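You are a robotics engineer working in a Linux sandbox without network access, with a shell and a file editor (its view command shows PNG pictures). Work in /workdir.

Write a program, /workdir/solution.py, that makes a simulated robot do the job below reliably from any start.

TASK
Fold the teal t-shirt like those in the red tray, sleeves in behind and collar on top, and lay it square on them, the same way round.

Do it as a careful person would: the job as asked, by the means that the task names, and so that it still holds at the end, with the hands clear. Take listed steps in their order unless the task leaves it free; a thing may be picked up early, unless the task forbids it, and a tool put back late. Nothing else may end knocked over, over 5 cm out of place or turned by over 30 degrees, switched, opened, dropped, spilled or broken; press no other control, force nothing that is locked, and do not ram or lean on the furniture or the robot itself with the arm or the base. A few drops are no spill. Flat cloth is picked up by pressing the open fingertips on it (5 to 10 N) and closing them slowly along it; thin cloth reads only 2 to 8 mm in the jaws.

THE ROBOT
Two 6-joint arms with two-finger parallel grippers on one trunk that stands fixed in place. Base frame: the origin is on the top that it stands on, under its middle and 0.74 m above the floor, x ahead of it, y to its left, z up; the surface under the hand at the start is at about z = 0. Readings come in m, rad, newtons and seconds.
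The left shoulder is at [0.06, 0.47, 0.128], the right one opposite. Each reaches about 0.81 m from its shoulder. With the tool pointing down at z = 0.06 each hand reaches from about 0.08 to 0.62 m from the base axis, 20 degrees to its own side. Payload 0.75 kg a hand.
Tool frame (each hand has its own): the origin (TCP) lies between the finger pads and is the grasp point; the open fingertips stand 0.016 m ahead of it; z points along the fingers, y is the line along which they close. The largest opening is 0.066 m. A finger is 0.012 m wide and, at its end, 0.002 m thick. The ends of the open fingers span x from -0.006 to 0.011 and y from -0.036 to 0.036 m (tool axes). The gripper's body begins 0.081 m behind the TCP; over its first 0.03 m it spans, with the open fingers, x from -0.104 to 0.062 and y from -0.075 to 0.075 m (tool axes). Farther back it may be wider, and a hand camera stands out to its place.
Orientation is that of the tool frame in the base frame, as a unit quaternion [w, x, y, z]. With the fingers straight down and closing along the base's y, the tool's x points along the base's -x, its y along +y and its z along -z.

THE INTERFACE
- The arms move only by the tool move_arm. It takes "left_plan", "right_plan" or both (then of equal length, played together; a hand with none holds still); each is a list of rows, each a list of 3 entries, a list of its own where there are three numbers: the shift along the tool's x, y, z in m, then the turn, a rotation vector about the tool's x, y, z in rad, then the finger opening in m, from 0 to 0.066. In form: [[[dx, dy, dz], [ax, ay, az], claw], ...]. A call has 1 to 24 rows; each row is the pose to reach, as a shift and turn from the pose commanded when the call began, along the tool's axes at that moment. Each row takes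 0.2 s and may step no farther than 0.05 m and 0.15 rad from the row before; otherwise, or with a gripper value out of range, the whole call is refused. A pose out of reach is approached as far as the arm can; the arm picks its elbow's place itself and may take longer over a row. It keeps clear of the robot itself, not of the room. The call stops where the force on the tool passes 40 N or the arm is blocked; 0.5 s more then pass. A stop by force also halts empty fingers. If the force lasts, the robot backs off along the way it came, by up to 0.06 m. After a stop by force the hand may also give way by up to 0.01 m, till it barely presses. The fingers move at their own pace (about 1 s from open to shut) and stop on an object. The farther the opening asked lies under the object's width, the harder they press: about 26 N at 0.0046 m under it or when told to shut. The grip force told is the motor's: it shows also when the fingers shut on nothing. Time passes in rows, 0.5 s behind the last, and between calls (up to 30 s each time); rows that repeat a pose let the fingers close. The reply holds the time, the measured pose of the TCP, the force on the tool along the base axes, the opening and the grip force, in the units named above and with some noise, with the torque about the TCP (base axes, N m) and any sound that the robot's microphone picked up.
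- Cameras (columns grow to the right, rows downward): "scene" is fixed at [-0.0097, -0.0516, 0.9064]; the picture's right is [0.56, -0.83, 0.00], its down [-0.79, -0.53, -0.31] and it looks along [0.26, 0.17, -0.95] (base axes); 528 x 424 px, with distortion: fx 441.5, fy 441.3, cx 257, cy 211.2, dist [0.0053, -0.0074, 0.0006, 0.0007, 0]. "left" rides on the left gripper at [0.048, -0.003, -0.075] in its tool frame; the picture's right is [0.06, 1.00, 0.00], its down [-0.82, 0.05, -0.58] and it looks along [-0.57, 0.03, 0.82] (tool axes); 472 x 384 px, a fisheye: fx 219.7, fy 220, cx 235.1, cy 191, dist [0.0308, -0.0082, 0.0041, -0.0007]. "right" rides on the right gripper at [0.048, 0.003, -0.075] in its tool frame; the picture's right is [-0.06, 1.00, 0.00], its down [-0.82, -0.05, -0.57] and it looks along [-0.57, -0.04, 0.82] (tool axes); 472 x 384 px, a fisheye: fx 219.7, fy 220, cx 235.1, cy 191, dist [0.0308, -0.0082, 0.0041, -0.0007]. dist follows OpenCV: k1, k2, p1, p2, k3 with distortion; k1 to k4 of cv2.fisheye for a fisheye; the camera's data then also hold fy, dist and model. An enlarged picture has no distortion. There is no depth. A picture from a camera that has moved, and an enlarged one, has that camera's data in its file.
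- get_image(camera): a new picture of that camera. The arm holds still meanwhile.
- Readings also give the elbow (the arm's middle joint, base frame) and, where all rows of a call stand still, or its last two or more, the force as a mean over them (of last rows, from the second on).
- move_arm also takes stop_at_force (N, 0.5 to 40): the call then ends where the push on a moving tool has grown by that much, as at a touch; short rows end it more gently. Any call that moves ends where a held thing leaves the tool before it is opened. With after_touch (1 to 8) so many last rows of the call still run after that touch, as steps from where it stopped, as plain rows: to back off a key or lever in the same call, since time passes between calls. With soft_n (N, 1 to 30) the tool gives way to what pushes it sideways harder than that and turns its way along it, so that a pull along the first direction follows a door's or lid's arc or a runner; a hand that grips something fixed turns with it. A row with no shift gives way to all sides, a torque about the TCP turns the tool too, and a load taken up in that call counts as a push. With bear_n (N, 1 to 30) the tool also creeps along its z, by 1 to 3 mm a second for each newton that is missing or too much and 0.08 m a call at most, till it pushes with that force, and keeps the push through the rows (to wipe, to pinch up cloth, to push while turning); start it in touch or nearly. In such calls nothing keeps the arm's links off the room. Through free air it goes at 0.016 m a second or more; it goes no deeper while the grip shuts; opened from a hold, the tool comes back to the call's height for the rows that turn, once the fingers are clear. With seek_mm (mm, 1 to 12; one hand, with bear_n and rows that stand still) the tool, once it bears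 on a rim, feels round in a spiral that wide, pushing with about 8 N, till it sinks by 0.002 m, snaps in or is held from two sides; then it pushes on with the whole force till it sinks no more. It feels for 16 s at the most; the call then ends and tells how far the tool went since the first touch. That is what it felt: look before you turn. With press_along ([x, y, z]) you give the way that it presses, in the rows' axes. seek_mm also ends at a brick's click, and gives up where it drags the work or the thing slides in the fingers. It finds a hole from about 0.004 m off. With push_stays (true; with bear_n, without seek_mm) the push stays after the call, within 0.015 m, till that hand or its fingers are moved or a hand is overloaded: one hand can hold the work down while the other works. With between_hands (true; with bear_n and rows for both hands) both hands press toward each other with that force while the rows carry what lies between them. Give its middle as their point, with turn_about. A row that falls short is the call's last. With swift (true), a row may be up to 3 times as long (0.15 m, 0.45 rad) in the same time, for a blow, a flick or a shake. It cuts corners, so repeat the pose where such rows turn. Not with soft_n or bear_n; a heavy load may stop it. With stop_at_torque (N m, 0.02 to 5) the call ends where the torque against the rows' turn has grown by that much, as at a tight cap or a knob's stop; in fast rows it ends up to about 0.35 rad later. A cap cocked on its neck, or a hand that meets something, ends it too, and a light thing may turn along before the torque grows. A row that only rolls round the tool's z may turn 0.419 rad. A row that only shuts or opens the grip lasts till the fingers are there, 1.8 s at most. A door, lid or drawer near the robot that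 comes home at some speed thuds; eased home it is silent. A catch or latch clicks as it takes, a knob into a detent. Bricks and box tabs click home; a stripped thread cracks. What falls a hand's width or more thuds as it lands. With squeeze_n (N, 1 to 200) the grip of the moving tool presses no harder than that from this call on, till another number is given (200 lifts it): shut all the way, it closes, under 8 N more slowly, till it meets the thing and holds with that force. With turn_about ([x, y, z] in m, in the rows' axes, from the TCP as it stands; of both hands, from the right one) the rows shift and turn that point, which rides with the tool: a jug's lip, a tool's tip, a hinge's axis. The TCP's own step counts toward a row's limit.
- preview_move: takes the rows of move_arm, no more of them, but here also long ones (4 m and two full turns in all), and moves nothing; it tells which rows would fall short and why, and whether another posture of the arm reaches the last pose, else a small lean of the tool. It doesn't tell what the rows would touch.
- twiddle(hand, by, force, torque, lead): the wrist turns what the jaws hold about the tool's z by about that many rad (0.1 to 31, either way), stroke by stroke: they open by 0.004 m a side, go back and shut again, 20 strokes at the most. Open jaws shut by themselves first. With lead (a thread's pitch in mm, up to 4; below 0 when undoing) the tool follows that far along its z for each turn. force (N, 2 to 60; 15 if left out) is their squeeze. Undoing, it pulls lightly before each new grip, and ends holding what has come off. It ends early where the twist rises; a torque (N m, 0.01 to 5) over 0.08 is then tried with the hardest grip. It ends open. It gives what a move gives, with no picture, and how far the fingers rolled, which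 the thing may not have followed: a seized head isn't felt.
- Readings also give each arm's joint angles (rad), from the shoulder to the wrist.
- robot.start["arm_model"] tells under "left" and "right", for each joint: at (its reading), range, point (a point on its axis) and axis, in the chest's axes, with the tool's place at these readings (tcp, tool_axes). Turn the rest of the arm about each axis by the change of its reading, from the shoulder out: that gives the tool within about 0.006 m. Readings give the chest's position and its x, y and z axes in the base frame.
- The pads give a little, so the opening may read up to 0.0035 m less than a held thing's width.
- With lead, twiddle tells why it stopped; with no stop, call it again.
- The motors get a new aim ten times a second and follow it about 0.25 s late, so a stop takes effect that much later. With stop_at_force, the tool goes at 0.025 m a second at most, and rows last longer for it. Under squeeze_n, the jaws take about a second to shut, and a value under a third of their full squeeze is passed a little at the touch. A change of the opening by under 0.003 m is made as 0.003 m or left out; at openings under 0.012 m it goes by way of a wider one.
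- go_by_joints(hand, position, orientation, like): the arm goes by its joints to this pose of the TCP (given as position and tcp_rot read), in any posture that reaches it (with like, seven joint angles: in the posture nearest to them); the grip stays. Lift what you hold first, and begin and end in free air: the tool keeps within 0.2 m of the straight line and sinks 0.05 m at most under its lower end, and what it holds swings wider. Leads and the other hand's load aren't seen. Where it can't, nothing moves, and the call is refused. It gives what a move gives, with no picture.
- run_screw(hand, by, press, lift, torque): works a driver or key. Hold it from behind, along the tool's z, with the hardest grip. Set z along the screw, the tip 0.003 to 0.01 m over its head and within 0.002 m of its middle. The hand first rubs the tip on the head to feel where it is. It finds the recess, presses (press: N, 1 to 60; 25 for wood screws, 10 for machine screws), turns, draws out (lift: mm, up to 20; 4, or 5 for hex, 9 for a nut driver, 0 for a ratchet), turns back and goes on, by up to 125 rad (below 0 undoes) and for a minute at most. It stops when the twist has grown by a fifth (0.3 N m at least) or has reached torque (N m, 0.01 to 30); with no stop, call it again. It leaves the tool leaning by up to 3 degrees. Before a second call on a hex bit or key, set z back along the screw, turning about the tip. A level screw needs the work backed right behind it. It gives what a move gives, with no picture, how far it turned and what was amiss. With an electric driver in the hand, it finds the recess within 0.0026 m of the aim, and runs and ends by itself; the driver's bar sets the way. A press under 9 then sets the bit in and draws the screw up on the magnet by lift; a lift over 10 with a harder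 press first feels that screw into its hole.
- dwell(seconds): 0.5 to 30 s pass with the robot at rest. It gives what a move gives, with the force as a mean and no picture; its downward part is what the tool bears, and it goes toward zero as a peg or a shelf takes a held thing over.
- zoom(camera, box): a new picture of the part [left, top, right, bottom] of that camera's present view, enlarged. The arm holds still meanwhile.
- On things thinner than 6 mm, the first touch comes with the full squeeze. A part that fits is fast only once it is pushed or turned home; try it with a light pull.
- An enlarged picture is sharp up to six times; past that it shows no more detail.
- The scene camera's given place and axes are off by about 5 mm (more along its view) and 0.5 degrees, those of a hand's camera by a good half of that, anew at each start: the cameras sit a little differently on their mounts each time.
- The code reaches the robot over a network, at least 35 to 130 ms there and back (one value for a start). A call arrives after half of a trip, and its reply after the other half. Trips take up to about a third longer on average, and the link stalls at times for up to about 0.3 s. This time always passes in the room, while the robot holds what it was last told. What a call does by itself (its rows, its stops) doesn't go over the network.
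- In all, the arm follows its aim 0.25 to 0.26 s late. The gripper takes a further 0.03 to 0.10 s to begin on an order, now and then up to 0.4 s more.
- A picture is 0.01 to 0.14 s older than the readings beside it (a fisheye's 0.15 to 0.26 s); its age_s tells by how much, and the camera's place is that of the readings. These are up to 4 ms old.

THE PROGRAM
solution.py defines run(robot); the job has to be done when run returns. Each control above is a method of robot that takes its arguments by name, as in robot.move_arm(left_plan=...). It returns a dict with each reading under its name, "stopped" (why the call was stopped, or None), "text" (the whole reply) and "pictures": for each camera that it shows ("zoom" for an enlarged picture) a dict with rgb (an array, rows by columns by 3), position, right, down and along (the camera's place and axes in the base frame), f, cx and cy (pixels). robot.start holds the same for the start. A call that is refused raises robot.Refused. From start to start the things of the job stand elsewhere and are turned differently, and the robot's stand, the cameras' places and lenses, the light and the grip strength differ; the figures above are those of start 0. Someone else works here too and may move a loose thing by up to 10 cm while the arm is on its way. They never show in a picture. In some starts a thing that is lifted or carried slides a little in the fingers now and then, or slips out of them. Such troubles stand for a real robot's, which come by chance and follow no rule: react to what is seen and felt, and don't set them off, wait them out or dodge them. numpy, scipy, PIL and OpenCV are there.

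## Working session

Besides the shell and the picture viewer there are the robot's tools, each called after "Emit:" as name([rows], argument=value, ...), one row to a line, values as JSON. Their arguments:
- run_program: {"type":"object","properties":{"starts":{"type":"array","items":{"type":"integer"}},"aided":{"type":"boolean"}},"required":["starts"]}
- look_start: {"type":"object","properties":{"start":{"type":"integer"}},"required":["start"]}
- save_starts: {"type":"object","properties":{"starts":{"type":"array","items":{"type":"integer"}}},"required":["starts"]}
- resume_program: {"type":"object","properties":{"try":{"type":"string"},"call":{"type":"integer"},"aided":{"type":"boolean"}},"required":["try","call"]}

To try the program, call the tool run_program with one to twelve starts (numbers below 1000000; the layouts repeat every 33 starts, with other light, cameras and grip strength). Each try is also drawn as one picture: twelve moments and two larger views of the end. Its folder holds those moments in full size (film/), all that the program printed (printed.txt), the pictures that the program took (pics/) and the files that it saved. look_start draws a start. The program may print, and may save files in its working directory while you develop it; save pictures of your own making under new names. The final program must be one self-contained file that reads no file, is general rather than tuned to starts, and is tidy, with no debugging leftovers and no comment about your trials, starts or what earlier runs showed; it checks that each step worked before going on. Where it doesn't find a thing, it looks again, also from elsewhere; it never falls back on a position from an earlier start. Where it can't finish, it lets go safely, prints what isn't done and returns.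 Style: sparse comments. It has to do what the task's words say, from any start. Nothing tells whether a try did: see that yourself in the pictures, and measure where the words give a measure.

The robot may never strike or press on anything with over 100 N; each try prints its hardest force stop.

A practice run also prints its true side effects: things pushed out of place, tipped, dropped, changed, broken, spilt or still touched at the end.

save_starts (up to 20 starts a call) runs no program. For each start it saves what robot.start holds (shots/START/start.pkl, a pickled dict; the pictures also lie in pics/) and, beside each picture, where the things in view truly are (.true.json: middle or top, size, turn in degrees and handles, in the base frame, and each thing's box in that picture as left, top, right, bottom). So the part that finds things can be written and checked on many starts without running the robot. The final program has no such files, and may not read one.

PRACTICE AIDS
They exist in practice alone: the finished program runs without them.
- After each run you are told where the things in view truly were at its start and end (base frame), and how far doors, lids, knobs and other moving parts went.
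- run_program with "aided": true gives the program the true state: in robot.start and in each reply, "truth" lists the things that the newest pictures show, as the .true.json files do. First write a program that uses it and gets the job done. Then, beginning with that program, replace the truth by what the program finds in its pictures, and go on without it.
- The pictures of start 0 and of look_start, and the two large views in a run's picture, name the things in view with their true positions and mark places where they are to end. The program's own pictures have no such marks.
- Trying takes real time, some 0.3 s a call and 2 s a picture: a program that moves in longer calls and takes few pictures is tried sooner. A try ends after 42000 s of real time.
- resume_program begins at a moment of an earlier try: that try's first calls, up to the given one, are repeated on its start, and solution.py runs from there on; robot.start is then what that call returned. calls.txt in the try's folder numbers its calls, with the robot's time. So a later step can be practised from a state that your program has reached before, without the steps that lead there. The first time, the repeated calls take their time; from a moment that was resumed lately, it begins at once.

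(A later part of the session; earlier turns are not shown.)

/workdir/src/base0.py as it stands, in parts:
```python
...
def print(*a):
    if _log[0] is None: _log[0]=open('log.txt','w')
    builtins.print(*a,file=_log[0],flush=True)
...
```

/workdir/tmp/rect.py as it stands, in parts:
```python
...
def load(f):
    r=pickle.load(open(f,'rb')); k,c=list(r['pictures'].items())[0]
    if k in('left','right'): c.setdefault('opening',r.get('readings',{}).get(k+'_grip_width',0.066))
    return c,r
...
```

```bash
cd /workdir && cat exp/common2.py exp/e13.py tmp/t_steer.py tmp/fake.py
```

```text
V={}
def terr(fr):
    t=truth('tray')
    if t: log('  TRAY err',1000*(fr.origin-t['centre'][:2]),np.degrees(wrap(fr.turn-np.radians(t['yaw']+90))).round(1),t['centre'],t['yaw'])
def look(A,name,h=0.004):
    view=A.survey(h); log('LOOK',name,round(view.area,4),len(view.pictures),{k:v for k,v in (truth() or {}).items() if k in('own_corners','neck','top_z','lies_open')}); keep(A,{'pictures':{'scene':{k:v for k,v in view.pictures[0].items() if k!='masks'}},'truth':_D['truth']},'V'+name); _D['calls']-=1; return view
def final(A):
    A.park(); c=shot(A,'scene','end'); u,v=pixels(c,np.array([at(A.tray.point(p),z) for p in TRAY/2*[[1,1],[1,-1],[-1,1],[-1,-1]] for z in(0,.07)]))
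    box=[max(u.min()-12,0),max(v.min()-12,0),min(u.max()+12,527),min(v.max()+12,423)]
    if box[2]-box[0]>60 and box[3]-box[1]>60: shot(A,'scene','Zend',box)
LAY={0: (0.205, 0.037), 1: (0.224, -0.034), 2: (0.281, -0.073), 3: (0.356, -0.089), 4: (0.323, -0.081), 5: (0.417, -0.047), 6: (0.416, 0.083), 7: (0.22, 0.065), 8: (0.415, 0.014), 9: (0.257, -0.011), 10: (0.356, -0.061), 11: (0.376, -0.08), 12: (0.357, -0.087), 13: (0.326, -0.056), 14: (0.303, 0.013), 15: (0.225, 0.056), 16: (0.374, -0.125), 17: (0.306, -0.056), 18: (0.285, 0.036), 19: (0.293, -0.123), 20: (0.332, -0.044), 21: (0.22, -0.035), 22: (0.366, -0.098), 23: (0.351, 0.033), 24: (0.298, -0.092), 25: (0.323, -0.047), 26: (0.283, -0.013), 27: (0.32, -0.018), 28: (0.324, 0.049), 29: (0.348, -0.016), 30: (0.269, 0.011), 31: (0.434, -0.06), 32: (0.29, 0.013)}
def pick(T,table):
    return table[min(table,key=lambda k:np.hypot(LAY[k][0]-T[0]['centre'][0],LAY[k][1]-T[0]['centre'][1]))]
def edges(view,frame):
    for s in (1,-1): log('  edges', s, np.array([side_edge(view, frame, s, up) for up in (0.025, 0.06, 0.12, 0.2, 0.29, 0.34, 0.38)]))
def run(robot):
    A=Job(robot); T=robot.start['truth']; _D['truth']=T
    V.update(hu=.06,hs=.016,ss=.016,slant=.01,tilt=.06,rt=.3,lift=.19,short=.025,far=0,high=.045,gain=1,tgain=1)
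    V.update(pick(T,{0:{},7:dict(high=0),15:dict(slant=.015),
      1:dict(high=0),3:dict(tgain=.6),5:dict(slant=0.005,ss=.02),8:dict(high=0,tgain=.6),19:dict(slant=.015),28:dict(tilt=0,ss=.02)})); log(V)
    try: A.work()
    except Setback as e:
        log('SETBACK',e,A.reading['text']); print('setback',e); A.grip(HANDS,0.04); look(A,'fail')
    A.park()
exec(open('/workdir/tmp/lib.py').read()); log=lambda *a:None
exec(open('/workdir/src/tray.py').read())
src=open('/workdir/src/job.py').read(); exec(src[:src.index('class Job')])
def follow(old, frame, new, guess):
    points = guess.local(new.outline[sample(1.0*grown(new.sign == 0, 9), new.outline) == 0])
    def misses(q):
        return np.r_[sample(old.depth, frame.point(Frame(q[:2], q[2] - np.pi/2*0).local(points[:, ::-1]))), q * [0.5, 0.5, 0.05]]
    q = np.zeros(3)
    for scale in (0.008, 0.003):
        q = least_squares(misses, q, loss="cauchy", f_scale=scale, x_scale=[0.01, 0.01, 0.1], max_nfev=20).x
    return Frame(guess.point(q[1::-1]), guess.turn + q[2]), guess.point(points)
ims=[]
for d in sorted(glob.glob('/workdir/runs/'+sys.argv[1])):
    b=glob.glob(f'{d}/r*_Vbundle.pkl')
    if not b: continue
    c,r=load(b[0]); v=View(c,.012); fr,(w,l)=rectangle(v.outline,0); tr=[t for t in r['truth'] if 'tray' in t['name']][0]
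    pile=tray_in(c,Frame(tr['centre'][:2],np.radians(tr['yaw']+90)))
    ims.append(show(v,x0=.1,x1=.55,y0=-.24,y1=.1,res=.0013,name=d[-3:])[0])
    n=int(b[0].split('/')[-1][1:4])
    for lag,f in zip((.053,.018,0,0),[f for f in sorted(glob.glob(f'{d}/r*_scene.pkl')) if int(f.split('/')[-1][1:4])>n][:4]):
        s=View(load(f)[0],.062); g,pts=follow(v,fr,s,Frame(pile.point((0,lag)),pile.turn+np.pi)); q=[pile.local(g.origin)[0],wrap(g.turn-pile.turn,np.pi),pile.local(g.origin)[1]-lag]; y=pile.origin[1]
        im,to=show(s,x0=.1,x1=.55,y0=y-.17,y1=y+.17,res=.0013,name=f'{1000*q[0]:.0f} {np.degrees(q[1]):.1f} u{1000*q[2]:.0f}')
        for p in g.point(fr.local(v.outline))[::2]: cv2.circle(im,to(p),1,(0,255,0),-1)
        cv2.polylines(im,[np.array([to(pile.point(np.array(s)*[.0945,.1145])) for s in([1,1],[1,-1],[-1,-1],[-1,1])])],True,(255,0,255),1); ims.append(im)
sheet(ims,5,'/workdir/tmp/v.png')
# kinematic stand-in: checks code paths and row limits only
import sys,pickle,json,numpy as np,os,cv2,time
from scipy.spatial.transform import Rotation as Rot
class Refused(Exception): pass
PAT=np.array([[0,0],[0.158,0],[0.159,0.255],[0.204,0.252],[0.245,0.336],[0.128,0.397],[0.06,0.424],[0.05,0.436],[0.025,0.427],[0,0.425]]); PAT=np.r_[PAT,PAT[::-1]*[-1,1]]
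_g=np.stack(np.meshgrid(np.arange(-.25,.25,.0015),np.arange(0,.44,.0015)),-1).reshape(-1,2)
MAT=_g[[cv2.pointPolygonTest(PAT.astype(np.float32),tuple(map(float,p)),False)>=0 for p in _g]]
def rays(c):
    h,w=c['rgb'].shape[:2]; u,v=np.meshgrid(np.arange(w),np.arange(h)); x=(u-c['cx'])/c['f']; y=(v-c['cy'])/c['f']
    if c.get('model')=='fisheye':
        r=np.hypot(x,y)+1e-9; t=r/(1+0.025*r*r); return np.stack([np.sin(t)*x/r,np.sin(t)*y/r,np.cos(t)],-1)
    return np.stack([x,y,1+0*x],-1)
class Fake:
    Refused=Refused
    def __init__(s,n):
        s.start=pickle.load(open(f'/workdir/shots/{n}/start.pkl','rb')); T=s.start['truth']=json.load(open(f'/workdir/shots/{n}/pics/000_scene.true.json'))['things']; s.r=dict(s.start)
        if len(T)<4: T+=[dict(T[1],name='red tray')]
        s.pile=[t for t in T if 'yellow' in t['name']][0]; a,b=np.array(T[0]['own_corners'])[2:,:2]; d=(b-a)/np.linalg.norm(b-a); n_=np.array([-d[1],d[0]])
        m=_g-[0,.22]; m=m[abs(m[:,0])/.125+abs(m[:,1])/.11<1]; s.P=(a+b)/2+m[:,:1]*d+m[:,1:]*n_; s.z=0.004; s.held={}; s.top=0; s.cam={}; s.sun=None; s.flipped=a[1]<b[1]
        for h in('left','right'):
            c=s.start['pictures'][h]; R=s.R(h); s.cam[h]=(R.inv().apply(c['position']-s.r[h+'_position']),R.inv().apply([c['right'],c['down'],c['along']]))
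        s.short=[]
    def R(s,h): q=s.r[h+'_tcp_rot']; return Rot.from_quat(list(q[1:])+[q[0]])
    def tip(s,h): return np.array(s.r[h+'_position'])+s.R(h).apply([0,0,.016])
    def move_arm(s,left_plan=None,right_plan=None,**kw):
        r=dict(s.r); k=3 if kw.get('swift') else 1; let={}
        for h,pl in (('left',left_plan),('right',right_plan)):
            if pl is None: continue
            assert 1<=len(pl)<=24
            R=s.R(h); p0=np.zeros(3); R0=Rot.identity(); P0=np.array(r[h+'_position'])
            for d,a,g in pl:
                assert np.linalg.norm(np.array(d)-p0)<=0.05*k,(d,p0); assert (R0.inv()*Rot.from_rotvec(a)).magnitude()<=0.15*k; assert 0<=g<=0.066
                p0=np.array(d); R0=Rot.from_rotvec(a); p=P0+R.apply(p0)
                w=p-0.2*(R*R0).apply([0,0,1])-[0.06,0.47*(1 if h=='left' else -1),0.128]
                if not 0.14<np.linalg.norm(w)<0.595: s.short.append((h,np.round(p,2).tolist()))
                X=(R*R0).apply([0,1,0]); off=(np.arctan2(X[1],X[0])-np.pi/2-np.arctan2(w[1],w[0])+np.pi)%(2*np.pi)-np.pi; s.roll=max(getattr(s,'roll',(0,)),(round(abs(off),2),h,np.round(p,2).tolist(),round(r['time_s'])))
                F=(R*R0).apply([0,0,1]); fl=np.hypot(w[0],w[1]); fa=np.linalg.norm(w); ri=np.arctan2(w[2],fl)+np.arccos(min(1,(.306**2+fa**2-.09)/(2*.306*fa))); el=.306*np.r_[w[:2]/fl*np.cos(ri),np.sin(ri)]; be=np.arccos(min(1,(w-el)@F/np.linalg.norm(w-el)))
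                if be<getattr(s,'bend',(9,))[0]: s.bend=(round(be,2),h,np.round(p,2).tolist(),round(r['time_s']))
                if h in s.held: s.top=max(s.top,p[2])
            r[h+'_position']=list(p); q=(R*R0).as_quat(); r[h+'_tcp_rot']=[q[3],*q[:3]]; r[h+'_grip_width']=max(g,0.004); r[h+'_grip_force']=15*(g==0); n=len(pl)
            s.r=r
            if g==0 and h not in s.held: s.held[h]=(s.tip(h)[:2],s.R(h)); s.top=0
            if g>0.01 and h in s.held: let[h]=s.held.pop(h)
        if let: s.lay(let)
        r['time_s']+=n*0.2+0.6+(2 if 'squeeze_n' in kw else 0); s.r=r; return r
    def lay(s,let):
        a=np.mean([p for p,_ in let.values()],0); b=np.mean([s.tip(h)[:2] for h in let],0); h0=list(let)[0]
        t=np.radians(s.pile['yaw']); A=np.array([[np.cos(t),np.sin(t)],[-np.sin(t),np.cos(t)]]); c=np.array(s.pile['centre'][:2])
        if len(let)==1 and abs((abs((a-c)@A.T)-[.1225,.145]).max())<.012:
            w=(s.R(h0)*let[h0][1].inv()).as_rotvec()[2]; M=np.array([[np.cos(w),np.sin(w)],[-np.sin(w),np.cos(w)]])
            if s.z>.05: s.P=b+(s.P-a)@M
            for t in s.start['truth'][1:]: t['centre']=[*map(float,b+(np.array(t['centre'][:2])-a)@M),0]; t['yaw']+=np.degrees(w)
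        elif len(let)==1:
            d=(b-a)/np.linalg.norm(b-a); t=(s.P-(a+b)/2)@d; w=(s.P-a)@[d[1],-d[0]]; s.P=s.P-2*(np.minimum(t,0)*((abs(w)<.13)|(a[0]>.3)))[:,None]*d
        elif len(let)==2 and s.tip(h0)[2]>0.055:
            m=_g[(abs(_g[:,0])<.095)&(_g[:,1]<.23)]-[0.004,.11]; s.P=c+m@A; s.z=0.06
        elif len(let)==2 and s.top>0.28:
            v=s.tip('left')[:2]-s.tip('right')[:2]; v/=np.linalg.norm(v); u=np.array([v[1],-v[0]]); m=MAT.copy(); sun=None
            if s.top<0.45:
                m[:,1]=-abs(m[:,1]-.3)-.01; u=u*np.sign(b[0]-.3); sun=np.array([0,-.025])
            elif abs(u[1])>.8: u=-u*np.sign(u[1]*c[1]); s.flipped=False; m=m[m[:,1]<.25]
            else: u=u*np.sign(.33-b[0]); m[:,1]-=0.008; sun=np.array([0,.29]) if s.flipped else None
            s.P=b+m[:,:1]*v+m[:,1:]*u; s.sun=None if sun is None else b+sun[1]*u
        elif np.linalg.norm(b-a)>0.02:
            d=(b-a)/np.linalg.norm(b-a)
            if d[0]<-.8: s.P=s.P-.12*d; a=a-.12*d
            t=(s.P-(a+b)/2)@d; s.P=s.P-2*np.minimum(t,0)[:,None]*d
    def render(s,c):
        D=rays(c)@np.array([c['right'],c['down'],c['along']]); im=np.zeros(D.shape,np.uint8); im[:]=(190,150,110)
        hit=lambda z:(c['position']+D*((z-c['position'][2])/np.minimum(D[...,2],-1e-3))[...,None])[...,:2]
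        t=np.radians(s.pile['yaw']); A=np.array([[np.cos(t),np.sin(t)],[-np.sin(t),np.cos(t)]])
        for z,w,l,col in((.012,.245,.29,(160,80,75)),(.044,.189,.229,(220,190,70))):
            im[(abs((hit(z)-s.pile['centre'][:2])@A.T)<[w/2,l/2]).all(-1)]=col
        q=(hit(.044)-s.pile['centre'][:2])@A.T; im[(abs(np.hypot(q[...,0],q[...,1]-.102)-.057)<.003)&(q[...,1]<.1)]=(180,150,50)
        P=s.P+([.12,0] if len(s.held)==2 and s.tip('left')[0]>.45 and s.tip('left')[2]>.15 else 0); M=np.zeros((600,800),np.uint8); I=np.clip(np.round((P+[.2,.8])/.002).astype(int),0,[599,799]); M[I[:,0],I[:,1]]=1; M=cv2.morphologyEx(M,cv2.MORPH_CLOSE,np.ones((3,3)))
        I=np.clip(np.round((hit(s.z)+[.2,.8])/.002),0,[599,799]).astype(int); im[M[I[...,0],I[...,1]]>0]=(80,160,160)
        if s.sun is not None: im[np.linalg.norm(hit(s.z)-s.sun,axis=-1)<0.015]=(230,220,120)
        return dict(c,rgb=im)
    def get_image(s,camera):
        c=dict(s.start['pictures'][camera]); c.pop('masks',None)
        if camera!='scene':
            R=s.R(camera); c['position']=s.r[camera+'_position']+R.apply(s.cam[camera][0]); c['right'],c['down'],c['along']=R.apply(s.cam[camera][1])
        return {'stopped':None,'text':'','pictures':{camera:s.render(c)},'truth':s.start['truth']}
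    def zoom(s,camera,box): r=s.get_image(camera); r['pictures']['zoom']=r['pictures'].pop(camera); return r
    def go_by_joints(s,hand,position,orientation,like): s.r=dict(s.r,**{hand+'_position':position,hand+'_tcp_rot':orientation}); return s.r
    def dwell(s,seconds): return s.r
if __name__=='__main__':
    sys.path.insert(0,'/workdir'); import solution,shutil
    for n in sys.argv[1:]:
        shutil.rmtree(f'/tmp/fk/{n}',ignore_errors=True); os.makedirs(f'/tmp/fk/{n}'); os.chdir(f'/tmp/fk/{n}')
        if hasattr(solution,'_D'): solution._D.update(f=None,n=0,calls=0)
        f=Fake(int(n)); solution.run(f); print(n,'ok',round(f.r['time_s']),'short:',f.short[:2],len(f.short),'roll',f.roll,'bend',f.bend)
```

```bash
cd /workdir && ls runs | tail -20; for d in runs/019_start264 runs/019_start271 runs/019_start279; do echo == $d; grep -vE "^  pic" $d/log.txt | cut -c1-260 | head -50; done; cat tmp/judge.py tmp/lib.py tmp/sh.py tmp/pk.py
```

```text
017_start204
017_start207
017_start212
017_start215
017_start227
018_start233
018_start237
018_start240
018_start245
018_start248
018_start260
019_start264
019_start265
019_start267
019_start269
019_start271
019_start272
019_start279
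019_start283
019_start292
== runs/019_start264
{'hu': 0.06, 'hs': 0.016, 'ss': 0.016, 'slant': 0.01, 'tilt': 0.06, 'rt': 0.3, 'lift': 0.19, 'short': 0.025, 'far': 0, 'high': 0.045, 'gain': 1, 'tgain': 1}
  mv1 t=2.9 w=10 n=11  | l [0.251, 0.479, 0.2] e[1, -1, 0] r1 F[4, 0, 4] g65.9/0 | r [0.249, -0.52, 0.199] e[-1, 0, -1] r1 F[1, 1, 2] g65.9/0
  mv3 t=5.5 w=21 n=9  | r [0.159, -0.241, 0.349] e[-1, -4, -1] r1 F[-2, -2, -4] g65.9/0
  tray [ 0.152 -0.227] 172.5 [-0.834 -0.702 -0.169  0.197  0.599 -0.89   0.046  1.233 -0.263 -0.197 -0.599 -1.559] [460, 361] 0.94
  TRAY err [-7.795  7.271] 0.5 [0.16, -0.234, 0.007] -98.0
  mv5 t=8.4 w=33 n=9  | r [0.25, -0.518, 0.199] e[0, 2, -1] r1 F[0, 0, 2] g65.9/0
  mv7 t=11.0 w=43 n=9  | r [0.145, -0.246, 0.348] e[-1, -4, -2] r1 F[-1, -2, -4] g65.9/0
  tray [ 0.151 -0.227] 172.5 [-0.85  -0.666 -0.115  0.232  0.671 -0.797  0.035  1.351 -0.303 -0.232 -0.671 -1.529] [464, 361] 0.94
  TRAY err [-9.027  6.805] 0.5 [0.16, -0.234, 0.007] -98.0
  mv9 t=13.4 w=54 n=7  | r [0.281, -0.321, 0.11] e[-1, 1, 5] r1 F[2, 1, 1] g32.0/0
  rim 44 -0.0008974591802580756
  mv11 t=14.8 w=61 n=3  | r [0.283, -0.319, 0.022] e[2, 2, 4] r1 F[1, -1, 5] g31.8/0
  mv12 t=15.6 w=67 n=1  | r [0.281, -0.32, 0.021] e[-2, -1, -1] r1 F[-2, -2, -1] g32.0/0
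  mv13 t=16.8 w=75 n=1  | r [0.282, -0.319, 0.022] e[-2, 0, -1] r1 F[-1, 0, 0] g3.7/32
  mv14 t=19.2 w=93 n=9  | r [0.299, -0.501, 0.021] e[2, 6, -1] r2 F[2, 2, 6] g3.7/32
  mv15 t=20.2 w=98 n=1  | r [0.299, -0.503, 0.021] e[1, 4, -1] r1 F[-1, 1, 0] g17.8/0
  mv16 t=21.1 w=103 n=2  | r [0.294, -0.503, 0.055] e[-4, 4, -7] r2 F[0, 0, -3] g17.8/0
  mv17 t=22.5 w=108 n=4  | r [0.249, -0.52, 0.192] e[-1, 0, -8] r1 F[0, 0, -2] g17.8/0
  mv19 t=24.4 w=116 n=5  | r [0.315, -0.36, 0.348] e[-2, -4, -2] r1 F[-2, 0, -3] g65.9/0
  tray [ 0.304 -0.332] 112.8 [-0.97   0.09  -0.    -0.107  0.474 -1.152  0.127  1.012 -0.144  0.107 -0.474 -1.44 ] [430, 267] 0.88
  TRAY err [-5.139 11.352] 0.8 [0.309, -0.343, 0.007] -158.0
  mv21 t=26.6 w=126 n=7  | r [0.289, -0.49, 0.107] e[0, 2, 1] r1 F[0, 0, 1] g31.7/0
  rim 49 0.00031822527532543443
  mv23 t=28.0 w=133 n=3  | r [0.29, -0.491, 0.02] e[1, 1, 3] r1 F[-5, -2, 19] g31.7/0
  mv24 t=28.8 w=139 n=1  | r [0.29, -0.491, 0.02] e[0, 0, -1] r1 F[-1, 0, 8] g31.5/0
  mv25 t=30.0 w=147 n=1  | r [0.29, -0.49, 0.02] e[0, 1, -1] r2 F[0, -1, 1] g4.2/32
  mv26 t=32.0 w=161 n=9  | r [0.208, -0.45, 0.024] e[31, -48, 2] r25 F[14, -5, -6] g3.8/33
   TEXT  t of reach, approached as far as the arm can: row 7 (row 7: the arm would meet the robot's body; short by 0.018 m and 0.14 rad) right joints allow a turn about the tool's z of: [0.0, -0.524] chest position: [0.0, -0.0001, 0.1278] chest axes: [[1.0, 0.
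SETBACK an arm was stopped on its way time_s: 32.0
left_position: [0.2498, 0.479, 0.1991]
left_tcp_rot: [-0.003, -0.001, 1.0, -0.003]
left_force: [1.0, -0.2, 0.4]
left_wrist_torque: [0.0, -0.02, 0.04]
left_grip_width: 0.0659
left_grip_force: 0.0
left_joint angles: [-0.054, -0.559, 0.0, 2.18, 0.007, 1.525, -0.054]
left_elbow: [-0.048, 0.464, 0.4139]
right_position: [0.2082, -0.4504, 0.0237]
right_tcp_rot: [0.01, 0.155, 0.988, 0.006]
right_force: [14.5, -5.3, -6.0]
right_wrist_torque: [0.1, 0.21, 0.37]
right_grip_width: 0.0038
right_grip_force: 32.7
right_joint angles: [0.12, -0.454, 0.0, 2.758, 0.01, 0.817, 0.424]
right_elbow: [-0.017, -0.479, 0.4241]
right hand out of reach, approached as far as the arm can: row 7 (row 7: the arm would meet the robot's body; short by 0.018 m and 0.14 rad)
right joints allow a turn about the tool's z of: [0.0, -0.524]
chest position: [0.0, -0.0001, 0.1278]
chest axes: [[1.0, 0.0, 0.0], [0.0, 1.0, 0.0001], [0.0, -0.0001, 1.0]]
  mv27 t=33.8 w=170 n=1  | l [0.25, 0.479, 0.199] e[0, -1, -1] r0 F[2, -1, 2] g42.2/0 | r [0.204, -0.445, 0.022] e[-5, 6, -2] r3 F[6, 6, -3] g38.7/0
== runs/019_start271
{'hu': 0.06, 'hs': 0.016, 'ss': 0.016, 'slant': 0.01, 'tilt': 0.06, 'rt': 0.3, 'lift': 0.19, 'short': 0.025, 'far': 0, 'high': 0, 'gain': 1, 'tgain': 1}
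  mv1 t=3.0 w=9 n=12  | l [0.25, 0.479, 0.2] e[0, -1, 0] r0 F[2, -1, 2] g66.0/0 | r [0.249, -0.52, 0.2] e[-1, 0, 0] r1 F[0, 0, 2] g66.0/0
  mv3 t=5.3 w=17 n=8  | r [0.174, -0.234, 0.349] e[-2, -4, -1] r1 F[-2, -3, -4] g66.0/0
  tray [ 0.182 -0.208] 12.5 [-0.231  0.779  0.301 -0.014 -0.023 -0.81   0.854  0.078 -0.048  0.015  0.023 -0.683] [458, 426] 0.93
  TRAY err [-3.703  7.349] 0.5 [0.186, -0.215, 0.007] -78.0
  mv5 t=7.8 w=27 n=8  | r [0.249, -0.519, 0.2] e[-1, 1, 0] r1 F[0, -1, 2] g66.0/0
  mv7 t=10.3 w=37 n=8  | r [0.175, -0.225, 0.349] e[-1, -4, -1] r1 F[0, -2, -3] g66.0/0
  tray [ 0.182 -0.208] 12.5 [-0.239  0.741  0.383 -0.046  0.009 -0.869  0.871  0.084 -0.035  0.046 -0.01  -0.653] [452, 423] 0.93
  TRAY err [-3.59   7.299] 0.5 [0.186, -0.215, 0.007] -78.0
  mv9 t=12.5 w=47 n=7  | r [0.338, -0.25, 0.112] e[0, 1, 6] r1 F[0, 0, 2] g32.0/0
  rim 39 0.004484013218176569
  mv11 t=13.8 w=54 n=3  | r [0.343, -0.248, 0.024] e[3, 3, 7] r1 F[2, -1, 6] g31.7/0
  mv12 t=14.6 w=60 n=1  | r [0.34, -0.248, 0.024] e[-3, 0, -1] r1 F[-3, -2, -1] g32.0/0
  mv13 t=15.7 w=67 n=1  | r [0.34, -0.248, 0.025] e[-3, 0, 0] r0 F[-2, -2, 0] g3.7/33
  mv14 t=18.1 w=84 n=9  | r [0.429, -0.22, 0.024] e[-4, 4, 2] r4 F[-6, -2, 3] g5.5/33
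  mv15 t=19.1 w=89 n=1  | r [0.43, -0.221, 0.022] e[-3, 2, 0] r1 F[-2, -1, 2] g17.7/0
  mv16 t=20.0 w=94 n=2  | r [0.428, -0.224, 0.05] e[-5, 0, -11] r1 F[0, 1, -3] g17.7/0
  mv17 t=25.0 w=113 n=22  | r [0.251, -0.521, 0.197] e[1, -1, -3] r1 F[3, -1, 2] g17.7/0
  mv19 t=26.8 w=122 n=5  | r [0.316, -0.359, 0.348] e[-2, -3, -3] r1 F[-4, -2, -4] g66.0/0
  tray [ 0.308 -0.319] 65.1 [ 0.423  0.642  0.643 -0.094 -0.143 -0.371  0.13  -0.301 -0.029  0.094  0.143 -0.095] [403, 204] 0.82
  TRAY err [-0.36   3.073] 0.1 [0.308, -0.322, 0.007] -25.0
  mv21 t=29.0 w=132 n=7  | r [0.443, -0.225, 0.112] e[0, 0, 6] r1 F[1, 0, 1] g34.3/0
  rim 35 -0.0009678375595639221
  mv23 t=30.3 w=139 n=3  | r [0.444, -0.224, 0.023] e[1, 2, 6] r1 F[1, 0, 1] g31.3/0
  mv24 t=31.1 w=143 n=1  | r [0.442, -0.224, 0.023] e[-3, 0, -1] r1 F[-4, -2, 0] g31.3/0
  mv25 t=32.2 w=149 n=1  | r [0.442, -0.223, 0.023] e[-2, 1, -1] r1 F[-1, 0, 0] g3.7/33
  mv26 t=34.0 w=161 n=9 stopped in row 7 (right hand): the force on the tool passed its limit at 44 N (the readings are from after the stop); the commanded pose is now the measured one | r [0.395, -0.163, 0.034] e[94, 25, 13] r39 F[-3, -1, -3] g6.9/33
   TEXT  est position: [0.0002, 0.0001, 0.1281] chest axes: [[1.0, 0.0, 0.0], [0.0, 1.0, 0.0], [0.0, 0.0, 1.0]] stops so far: 1, the hardest at 44 N stopped in row 7 (right hand): the force on the tool passed its limit at 44 N (the readings are from after the 
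SETBACK an arm was stopped on its way time_s: 34.0
left_position: [0.2493, 0.4795, 0.199]
left_tcp_rot: [-0.003, -0.001, 1.0, -0.003]
left_force: [0.5, 0.6, 0.6]
left_wrist_torque: [0.02, -0.07, -0.01]
left_grip_width: 0.066
left_grip_force: 0.1
left_joint angles: [-0.054, -0.56, 0.0, 2.182, 0.003, 1.525, -0.054]
left_elbow: [-0.0489, 0.464, 0.4141]
right_position: [0.3949, -0.1628, 0.0345]
right_tcp_rot: [0.033, -0.023, 0.998, 0.043]
right_force: [-2.9, -1.2, -2.6]
right_wrist_torque: [-0.07, -0.2, -0.38]
right_grip_width: 0.0069
right_grip_force: 33.3
right_joint angles: [0.733, 0.403, 0.0, 1.682, 0.026, 0.951, 0.672]
right_elbow: [0.188, -0.3549, 0.3811]
right joints allow a turn about the tool's z of: [2.269, -3.665]
chest position: [0.0002, 0.0001, 0.1281]
chest axes: [[1.0, 0.0, 0.0], [0.0, 1.0, 0.0], [0.0, 0.0, 1.0]]
stops so far: 1, the hardest at 44 N
stopped in row 7 (right hand): the force on the tool passed its limit at 44 N (the readings are from after the stop); the commanded pose is now the measured one
== runs/019_start279
{'hu': 0.06, 'hs': 0.016, 'ss': 0.016, 'slant': 0.015, 'tilt': 0.06, 'rt': 0.3, 'lift': 0.19, 'short': 0.025, 'far': 0, 'high': 0.045, 'gain': 1, 'tgain': 1}
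  mv1 t=2.8 w=9 n=11  | l [0.251, 0.479, 0.201] e[1, -1, 1] r0 F[3, -1, 2] g66.0/0 | r [0.249, -0.521, 0.198] e[-1, -1, -2] r1 F[2, -1, 2] g66.0/0
  mv3 t=5.1 w=17 n=8  | r [0.181, -0.233, 0.349] e[-3, -3, -1] r0 F[-2, -3, -3] g66.0/0
  tray [ 0.184 -0.212] 11.5 [-0.046  0.063 -1.346  0.132  0.339 -1.528  0.522  0.52   0.069 -0.132 -0.339 -0.533] [431, 463] 0.88
  TRAY err [2.112 4.721] 0.5 [0.182, -0.217, 0.007] -79.0
  mv5 t=7.6 w=28 n=8  | r [0.25, -0.519, 0.2] e[0, 1, 1] r1 F[1, 0, 1] g66.0/0
  mv7 t=9.9 w=37 n=8  | r [0.177, -0.229, 0.35] e[-1, -4, 0] r1 F[0, -2, -3] g66.0/0
  tray [ 0.185 -0.212] 11.5 [-0.056 -0.036 -1.396  0.108  0.332 -1.711  0.542  0.428  0.097 -0.108 -0.332 -0.558] [442, 463] 0.91
  TRAY err [3.093 4.965] 0.5 [0.182, -0.217, 0.007] -79.0
  mv9 t=12.2 w=47 n=7  | r [0.338, -0.258, 0.113] e[-1, 1, 7] r1 F[0, 2, 2] g32.0/0
  rim 39 -0.003637394235272623
  mv11 t=13.6 w=54 n=3  | r [0.34, -0.256, 0.025] e[3, 2, 8] r1 F[2, -1, 5] g31.7/0
  mv12 t=14.4 w=60 n=1  | r [0.338, -0.258, 0.026] e[-2, -2, 0] r0 F[-2, -2, -1] g32.0/0
  mv13 t=15.7 w=68 n=1  | r [0.337, -0.256, 0.027] e[-3, 0, 1] r1 F[-2, -1, 0] g3.6/33
  mv14 t=18.1 w=85 n=9  | r [0.432, -0.226, 0.027] e[-2, 4, 5] r3 F[-6, -2, 2] g5.0/33
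  mv15 t=19.0 w=91 n=1  | r [0.433, -0.228, 0.026] e[-1, 2, 4] r1 F[-2, -2, 1] g18.2/0
  mv16 t=20.0 w=95 n=2  | r [0.431, -0.23, 0.052] e[-4, 0, -10] r1 F[0, 1, -4] g18.2/0
  mv17 t=25.0 w=115 n=22  | r [0.251, -0.52, 0.198] e[1, 0, -2] r1 F[4, -1, 0] g18.2/0
  mv19 t=26.7 w=124 n=5  | r [0.314, -0.359, 0.349] e[-3, -3, -1] r1 F[-3, -1, -3] g66.0/0
  tray [ 0.31  -0.322] 65.7 [ 0.007  0.117 -0.88  -0.257  0.346 -1.806  0.018  1.14   0.189  0.257 -0.346 -0.888] [401, 440] 0.82
  TRAY err [-1.86   4.417] 0.7 [0.312, -0.326, 0.007] -25.0
  mv21 t=28.9 w=135 n=7  | r [0.445, -0.227, 0.113] e[0, 0, 7] r1 F[0, 0, 2] g34.0/0
  rim 37 -0.00771578322704386
  mv23 t=30.2 w=141 n=3  | r [0.444, -0.228, 0.024] e[0, 3, 6] r1 F[0, 0, 1] g31.0/0
  mv24 t=31.0 w=145 n=1  | r [0.442, -0.229, 0.023] e[-1, -1, -1] r0 F[-3, -2, -1] g31.0/0
  mv25 t=32.2 w=151 n=1  | r [0.442, -0.229, 0.024] e[-1, 0, 0] r1 F[-4, -3, 0] g3.6/33
  mv26 t=34.0 w=165 n=9 stopped in row 7 (right hand): the force on the tool passed its limit at 44 N (the readings are from after the stop); the commanded pose is now the measured one | r [0.389, -0.164, 0.036] e[88, 27, 14] r36 F[-2, -1, -2] g6.9/34
   TEXT  ] chest position: [0.0, 0.0001, 0.128] chest axes: [[1.0, 0.0, 0.0], [0.0, 1.0, 0.0], [0.0, 0.0, 1.0]] stops so far: 1, the hardest at 44 N stopped in row 7 (right hand): the force on the tool passed its limit at 44 N (the readings are from after the 
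SETBACK an arm was stopped on its way time_s: 34.0
left_position: [0.25, 0.4795, 0.1997]
left_tcp_rot: [0.004, -0.002, 1.0, 0.0]
left_force: [1.1, -0.6, 0.0]
left_wrist_torque: [-0.04, 0.04, -0.01]
left_grip_width: 0.066
left_grip_force: 0.1
left_joint angles: [-0.051, -0.567, 0.0, 2.183, 0.0, 1.518, -0.049]
left_elbow: [-0.051, 0.4638, 0.4129]
right_position: [0.3894, -0.1641, 0.0363]
right_tcp_rot: [0.034, -0.054, 0.997, 0.038]
right_force: [-2.1, -0.9, -2.5]
right_wrist_torque: [0.0, -0.19, -0.37]
right_grip_width: 0.0069
right_grip_force: 33.6
right_joint angles: [0.742, 0.389, 0.0, 1.698, 0.021, 0.955, 0.62]
right_elbow: [0.1838, -0.356, 0.3831]
right joints allow a turn about the tool's z of: [2.443, -3.491]
chest position: [0.0, 0.0001, 0.128]
chest axes: [[1.0, 0.0, 0.0], [0.0, 1.0, 0.0], [0.0, 0.0, 1.0]]
stops so far: 1, the hardest at 44 N
stopped in row 7 (right hand): the force on the tool passed its limit at 44 N (the readings are from after the stop); the commanded pose is now the measured one
# final state in the true pile frame, from the zoomed scene picture calibrated on the tray rim
exec(open('/workdir/tmp/lib.py').read()); log=lambda *a:None
exec(open('/workdir/src/tray.py').read())
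ims=[]
for run in sys.argv[1].split(','):
  for d in sorted(glob.glob(f'/workdir/runs/{run}'),key=lambda d:(d.split('_')[0],int(d.split('start')[-1]))):
    fs=sorted(glob.glob(d+'/r*_Zend.pkl'))
    for f in (fs if len(sys.argv)>2 else fs[-1:]):
        c,r=load(f); c=dict(c); c.pop('masks',None)
        T=load(sorted(g for g in glob.glob(d+'/r*_end.pkl') if g<f)[-1])[1].get('truth') or r.get('truth')
        tr=[t for t in T if 'tray' in t['name']][0]; te=[t for t in T if 'teal' in t['name']][0]; ye=([t for t in T if 'yellow' in t['name']]+[None])[0]
        fr=Frame(tr['centre'][:2],np.radians(tr['yaw']+90)); rim=rim_points(c)
        q=least_squares(lambda q:beyond(Frame(q[:2],q[2]),TRAY-CELL,rim),[*fr.origin,fr.turn],loss='soft_l1',f_scale=.002,x_scale=[.01,.01,.05]).x; seen=Frame(q[:2],q[2])
        st=np.arange(-.17,.17,.001); P=np.stack(np.meshgrid(st,st),-1)
        im=np.dstack([project(c,c['rgb'][...,k],seen.point(P),.06) for k in (2,1,0)]).astype(np.uint8).copy()
        m=ndimage.binary_fill_holes(largest(opened(signs(c,seen.point(P),.06)>.05,3))); o=P[m&grown(~m,3)]
        if ye: pile=Frame(fr.local(ye['centre'][:2])[::-1]*[1,1],0); off=fr.local(ye['centre'][:2]); ty=np.radians(ye['yaw']-tr['yaw'])
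        else: off=np.array([-.003,.003]); ty=0.02
        R=np.array([[np.cos(ty),-np.sin(ty)],[np.sin(ty),np.cos(ty)]]); L=(o-off)@R.T
        lo,hi=L.min(0),L.max(0); (cx,cy),(w,l),a=cv2.minAreaRect(o.astype(np.float32))
        core,size=rectangle(o[:,::-1],0); out=beyond(core,size,o[:,::-1]).max()
        to=lambda p:tuple(np.round((np.asarray(p)+.17)/.001).astype(int).tolist())
        cv2.polylines(im,[np.array([to(off+np.array(s)*[.0945,.1145]@R) for s in([1,1],[1,-1],[-1,-1],[-1,1])])],True,(255,255,255),1)
        cv2.polylines(im,[np.array([to(core.point(np.array(s)*size/2)[::-1]) for s in([1,1],[1,-1],[-1,-1],[-1,1])])],True,(255,0,0),1)
        im=cv2.resize(im,None,fx=1.25,fy=1.25); cv2.putText(im,d.split('/')[-1],(3,13),0,.45,(255,255,255),1); ims.append(im)
        print(d.split('/')[-1],'edges(mm out) L,R,fold,collar',np.round(1000*np.array([-lo[0]-.0945,hi[0]-.0945,-lo[1]-.1145,hi[1]-.1145])).astype(int),'minrect',np.round(1000*np.sort([w,l])).astype(int),'core',np.round(1000*size).astype(int),'turn',round(np.degrees(core.turn-ty)),'out',round(1000*out),'fill',round(m.sum()*1e-6/(w*l),2),'top',te['top_z'],'centre',np.round(1000*(fr.local(te['centre'][:2])-off)).astype(int),'neck',np.round(1000*(fr.local(te['neck'][:2])-off)).astype(int),'yellow',np.round(1000*off).astype(int))
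sheet(ims,3 if len(ims)<7 else 4,'/workdir/tmp/v.png')
import sys,glob,pickle,json,time
sys.path.insert(0,'/workdir/tmp')
import rect
from rect import sheet,load
for _f in ('motion','vision'): exec(open(f'/workdir/src/{_f}.py').read())
def show(view,x0=0.03,x1=0.65,y0=-0.45,y1=0.3,res=0.002,name=''):
    im,to=rect.top(view.pictures[0],x0,x1,y0,y1,res,view.height)
    for p in view.pictures[1:]:
        im2,_=rect.top(p,x0,x1,y0,y1,res,view.height); m=im.sum(2)==0; im[m]=im2[m]
    for p in view.outline: cv2.circle(im,to(p),0,(255,255,255),-1)
    for p in view.cut: cv2.circle(im,to(p),1,(0,0,255),-1)
    cv2.putText(im,name,(3,13),0,0.45,(255,255,255),1)
    return im,to
import sys; sys.path.insert(0,'/workdir/tmp')
from rect import *
# usage: sh.py rundirglob pattern cols res [y0 y1]
run=sys.argv[1]; pat=sys.argv[2]; cols=int(sys.argv[3]); res=float(sys.argv[4]) if len(sys.argv)>4 else 0.002
k=dict(y0=float(sys.argv[5]),y1=float(sys.argv[6])) if len(sys.argv)>5 else {}
ims=[]
for r in run.split(','):
  for d in sorted(glob.glob(f'/workdir/runs/{r}'),key=lambda d:int(d.split('start')[-1])):
    fs=sorted(set(f for p in pat.split(',') for f in glob.glob(f'{d}/r*_{p}.pkl')))
    ims+=[draw(f,res=res,**k) for f in fs]
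sheet(ims,cols,'/workdir/tmp/v.png'); print(len(ims))
import sys,glob; sys.path.insert(0,'/workdir/tmp')
from rect import *
# pk.py cols scale run:a-b,c ...
ims=[]
for a in sys.argv[3:]:
    run,sel=a.split(':'); 
    for s in sel.split(','):
        if s[0].isdigit():
            lo,hi=(s.split('-')*2)[:2]; fs=[f for i in range(int(lo),int(hi)+1) for f in glob.glob(f'/workdir/runs/{run}/r{i:03d}_*.pkl')]
        else: fs=sorted(glob.glob(f'/workdir/runs/{run}/r*_{s}.pkl'))
        for f in fs:
            c,r=load(f); im=cv2.resize(c['rgb'][:,:,::-1],None,fx=float(sys.argv[2])*472/c['rgb'].shape[1],fy=float(sys.argv[2])*472/c['rgb'].shape[1],interpolation=cv2.INTER_AREA); cv2.putText(im,f.split('runs/')[1][:-4],(3,13),0,0.45,(255,255,255),1); ims.append(im)
sheet(ims,int(sys.argv[1]),'/workdir/tmp/v.png')
```

```bash
cd /workdir && python3 - <<'E'
import json,numpy as np
for n in range(33):
    T=json.load(open(f'shots/{n}/pics/000_scene.true.json'))['things']
    p=[t for t in T if 'yellow' in t['name']][0]
    print(n,[t['name'][:10] for t in T],np.round(p['centre'][:2],3),p['yaw'],np.round(T[0]['centre'][:2],3))
E
cat runs/019_start269/printed.txt | head -30; ls runs/019_start269 | head -80
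```

```text
0 ['teal t-shi', 'folded yel', 'folded whi', 'red linen '] [ 0.162 -0.238] -97.0 [0.205 0.037]
1 ['teal t-shi', 'folded yel', 'folded whi', 'red linen '] [0.33  0.279] 94.0 [ 0.224 -0.034]
2 ['teal t-shi', 'folded yel', 'folded whi', 'red linen '] [0.313 0.336] 81.0 [ 0.281 -0.073]
3 ['teal t-shi', 'folded yel', 'folded whi', 'red linen '] [0.35 0.29] 109.0 [ 0.356 -0.089]
4 ['teal t-shi', 'folded yel', 'folded whi', 'red linen '] [0.39  0.221] 94.0 [ 0.323 -0.081]
5 ['teal t-shi', 'folded yel', 'folded whi', 'red linen '] [0.359 0.266] 97.0 [ 0.417 -0.047]
6 ['teal t-shi', 'folded yel', 'folded whi', 'red linen '] [0.364 0.329] 106.0 [0.416 0.083]
7 ['teal t-shi', 'folded yel', 'folded whi', 'red linen '] [ 0.189 -0.217] -77.0 [0.22  0.065]
8 ['teal t-shi', 'folded yel', 'folded whi', 'red linen '] [0.41 0.31] 93.0 [0.415 0.014]
9 ['teal t-shi', 'folded yel', 'folded whi', 'red linen '] [0.355 0.313] 94.0 [ 0.257 -0.011]
10 ['teal t-shi', 'folded yel', 'folded whi', 'red linen '] [0.416 0.268] 85.0 [ 0.356 -0.061]
11 ['teal t-shi', 'folded yel', 'folded whi', 'red linen '] [0.336 0.269] 87.0 [ 0.376 -0.08 ]
12 ['teal t-shi', 'folded yel', 'folded whi', 'red linen '] [0.408 0.234] 95.0 [ 0.357 -0.087]
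13 ['teal t-shi', 'folded yel', 'folded whi', 'red linen '] [0.422 0.282] 76.0 [ 0.326 -0.056]
14 ['teal t-shi', 'folded yel', 'folded whi', 'red linen '] [0.381 0.356] 84.0 [0.303 0.013]
15 ['teal t-shi', 'folded yel', 'folded whi', 'red linen '] [ 0.185 -0.22 ] -78.0 [0.225 0.056]
16 ['teal t-shi', 'folded yel', 'folded whi', 'red linen '] [0.392 0.202] 89.0 [ 0.374 -0.125]
17 ['teal t-shi', 'folded yel', 'folded whi', 'red linen '] [0.318 0.303] 87.0 [ 0.306 -0.056]
18 ['teal t-shi', 'folded yel', 'folded whi', 'red linen '] [0.338 0.336] 86.0 [0.285 0.036]
19 ['teal t-shi', 'folded yel', 'folded whi', 'red linen '] [0.364 0.289] 102.0 [ 0.293 -0.123]
20 ['teal t-shi', 'folded yel', 'folded whi', 'red linen '] [0.414 0.298] 117.0 [ 0.332 -0.044]
21 ['teal t-shi', 'folded yel', 'folded whi', 'red linen '] [0.351 0.321] 98.0 [ 0.22  -0.035]
22 ['teal t-shi', 'folded yel', 'folded whi', 'red linen '] [0.356 0.237] 102.0 [ 0.366 -0.098]
23 ['teal t-shi', 'folded yel', 'folded whi', 'red linen '] [0.337 0.394] 110.0 [0.351 0.033]
24 ['teal t-shi', 'folded yel', 'folded whi', 'red linen '] [0.354 0.235] 69.0 [ 0.298 -0.092]
25 ['teal t-shi', 'folded yel', 'folded whi', 'red linen '] [0.414 0.251] 86.0 [ 0.323 -0.047]
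26 ['teal t-shi', 'folded yel', 'folded whi', 'red linen '] [0.308 0.33 ] 119.0 [ 0.283 -0.013]
27 ['teal t-shi', 'folded yel', 'folded whi', 'red linen '] [0.277 0.254] 95.0 [ 0.32  -0.018]
28 ['teal t-shi', 'folded yel', 'folded whi', 'red linen '] [0.425 0.376] 67.0 [0.324 0.049]
29 ['teal t-shi', 'folded yel', 'folded whi', 'red linen '] [0.375 0.36 ] 98.0 [ 0.348 -0.016]
30 ['teal t-shi', 'folded yel', 'folded whi', 'red linen '] [0.351 0.326] 120.0 [0.269 0.011]
31 ['teal t-shi', 'folded yel', 'folded whi', 'red linen '] [0.408 0.333] 104.0 [ 0.434 -0.06 ]
32 ['teal t-shi', 'folded yel', 'folded whi', 'red linen '] [0.315 0.29 ] 75.0 [0.29  0.013]
calls.txt
film
film.png
log.txt
pics
printed.txt
r001_scene.pkl
r002_left.pkl
r003_scene.pkl
r004_left.pkl
r005_left.pkl
r006_scene.pkl
r007_left.pkl
r008_scene.pkl
r009_right.pkl
r010_Vs0.pkl
r011_left.pkl
r012_right.pkl
r013_shut.pkl
r014_shut.pkl
r015_scene.pkl
r016_right.pkl
r017_Vs1.pkl
r018_left.pkl
r019_right.pkl
r020_shut.pkl
r021_shut.pkl
r022_scene.pkl
r023_right.pkl
r024_Vs2.pkl
r025_left.pkl
r026_shut.pkl
r027_right.pkl
r028_shut.pkl
r029_scene.pkl
r030_right.pkl
r031_Vh0.pkl
r032_left.pkl
r033_shut.pkl
r034_right.pkl
r035_shut.pkl
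r036_scene.pkl
r037_right.pkl
r038_Vstrip.pkl
r039_left.pkl
r040_right.pkl
r041_shut.pkl
r042_shut.pkl
r043_scene.pkl
r044_scene.pkl
r045_Vfolded.pkl
r046_scene.pkl
r047_left.pkl
r048_left.pkl
r049_scene.pkl
r050_left.pkl
r051_scene.pkl
r052_Vbundle.pkl
r053_left.pkl
r054_right.pkl
r055_shut.pkl
r056_shut.pkl
r057_scene.pkl
r058_scene.pkl
r059_scene.pkl
r060_scene.pkl
r061_left.pkl
r062_end.pkl
r063_Zend.pkl
r064_scene.pkl
r065_left.pkl
r066_left.pkl
r067_scene.pkl
r068_left.pkl
r069_end.pkl
r070_Zend.pkl
solution.py
```

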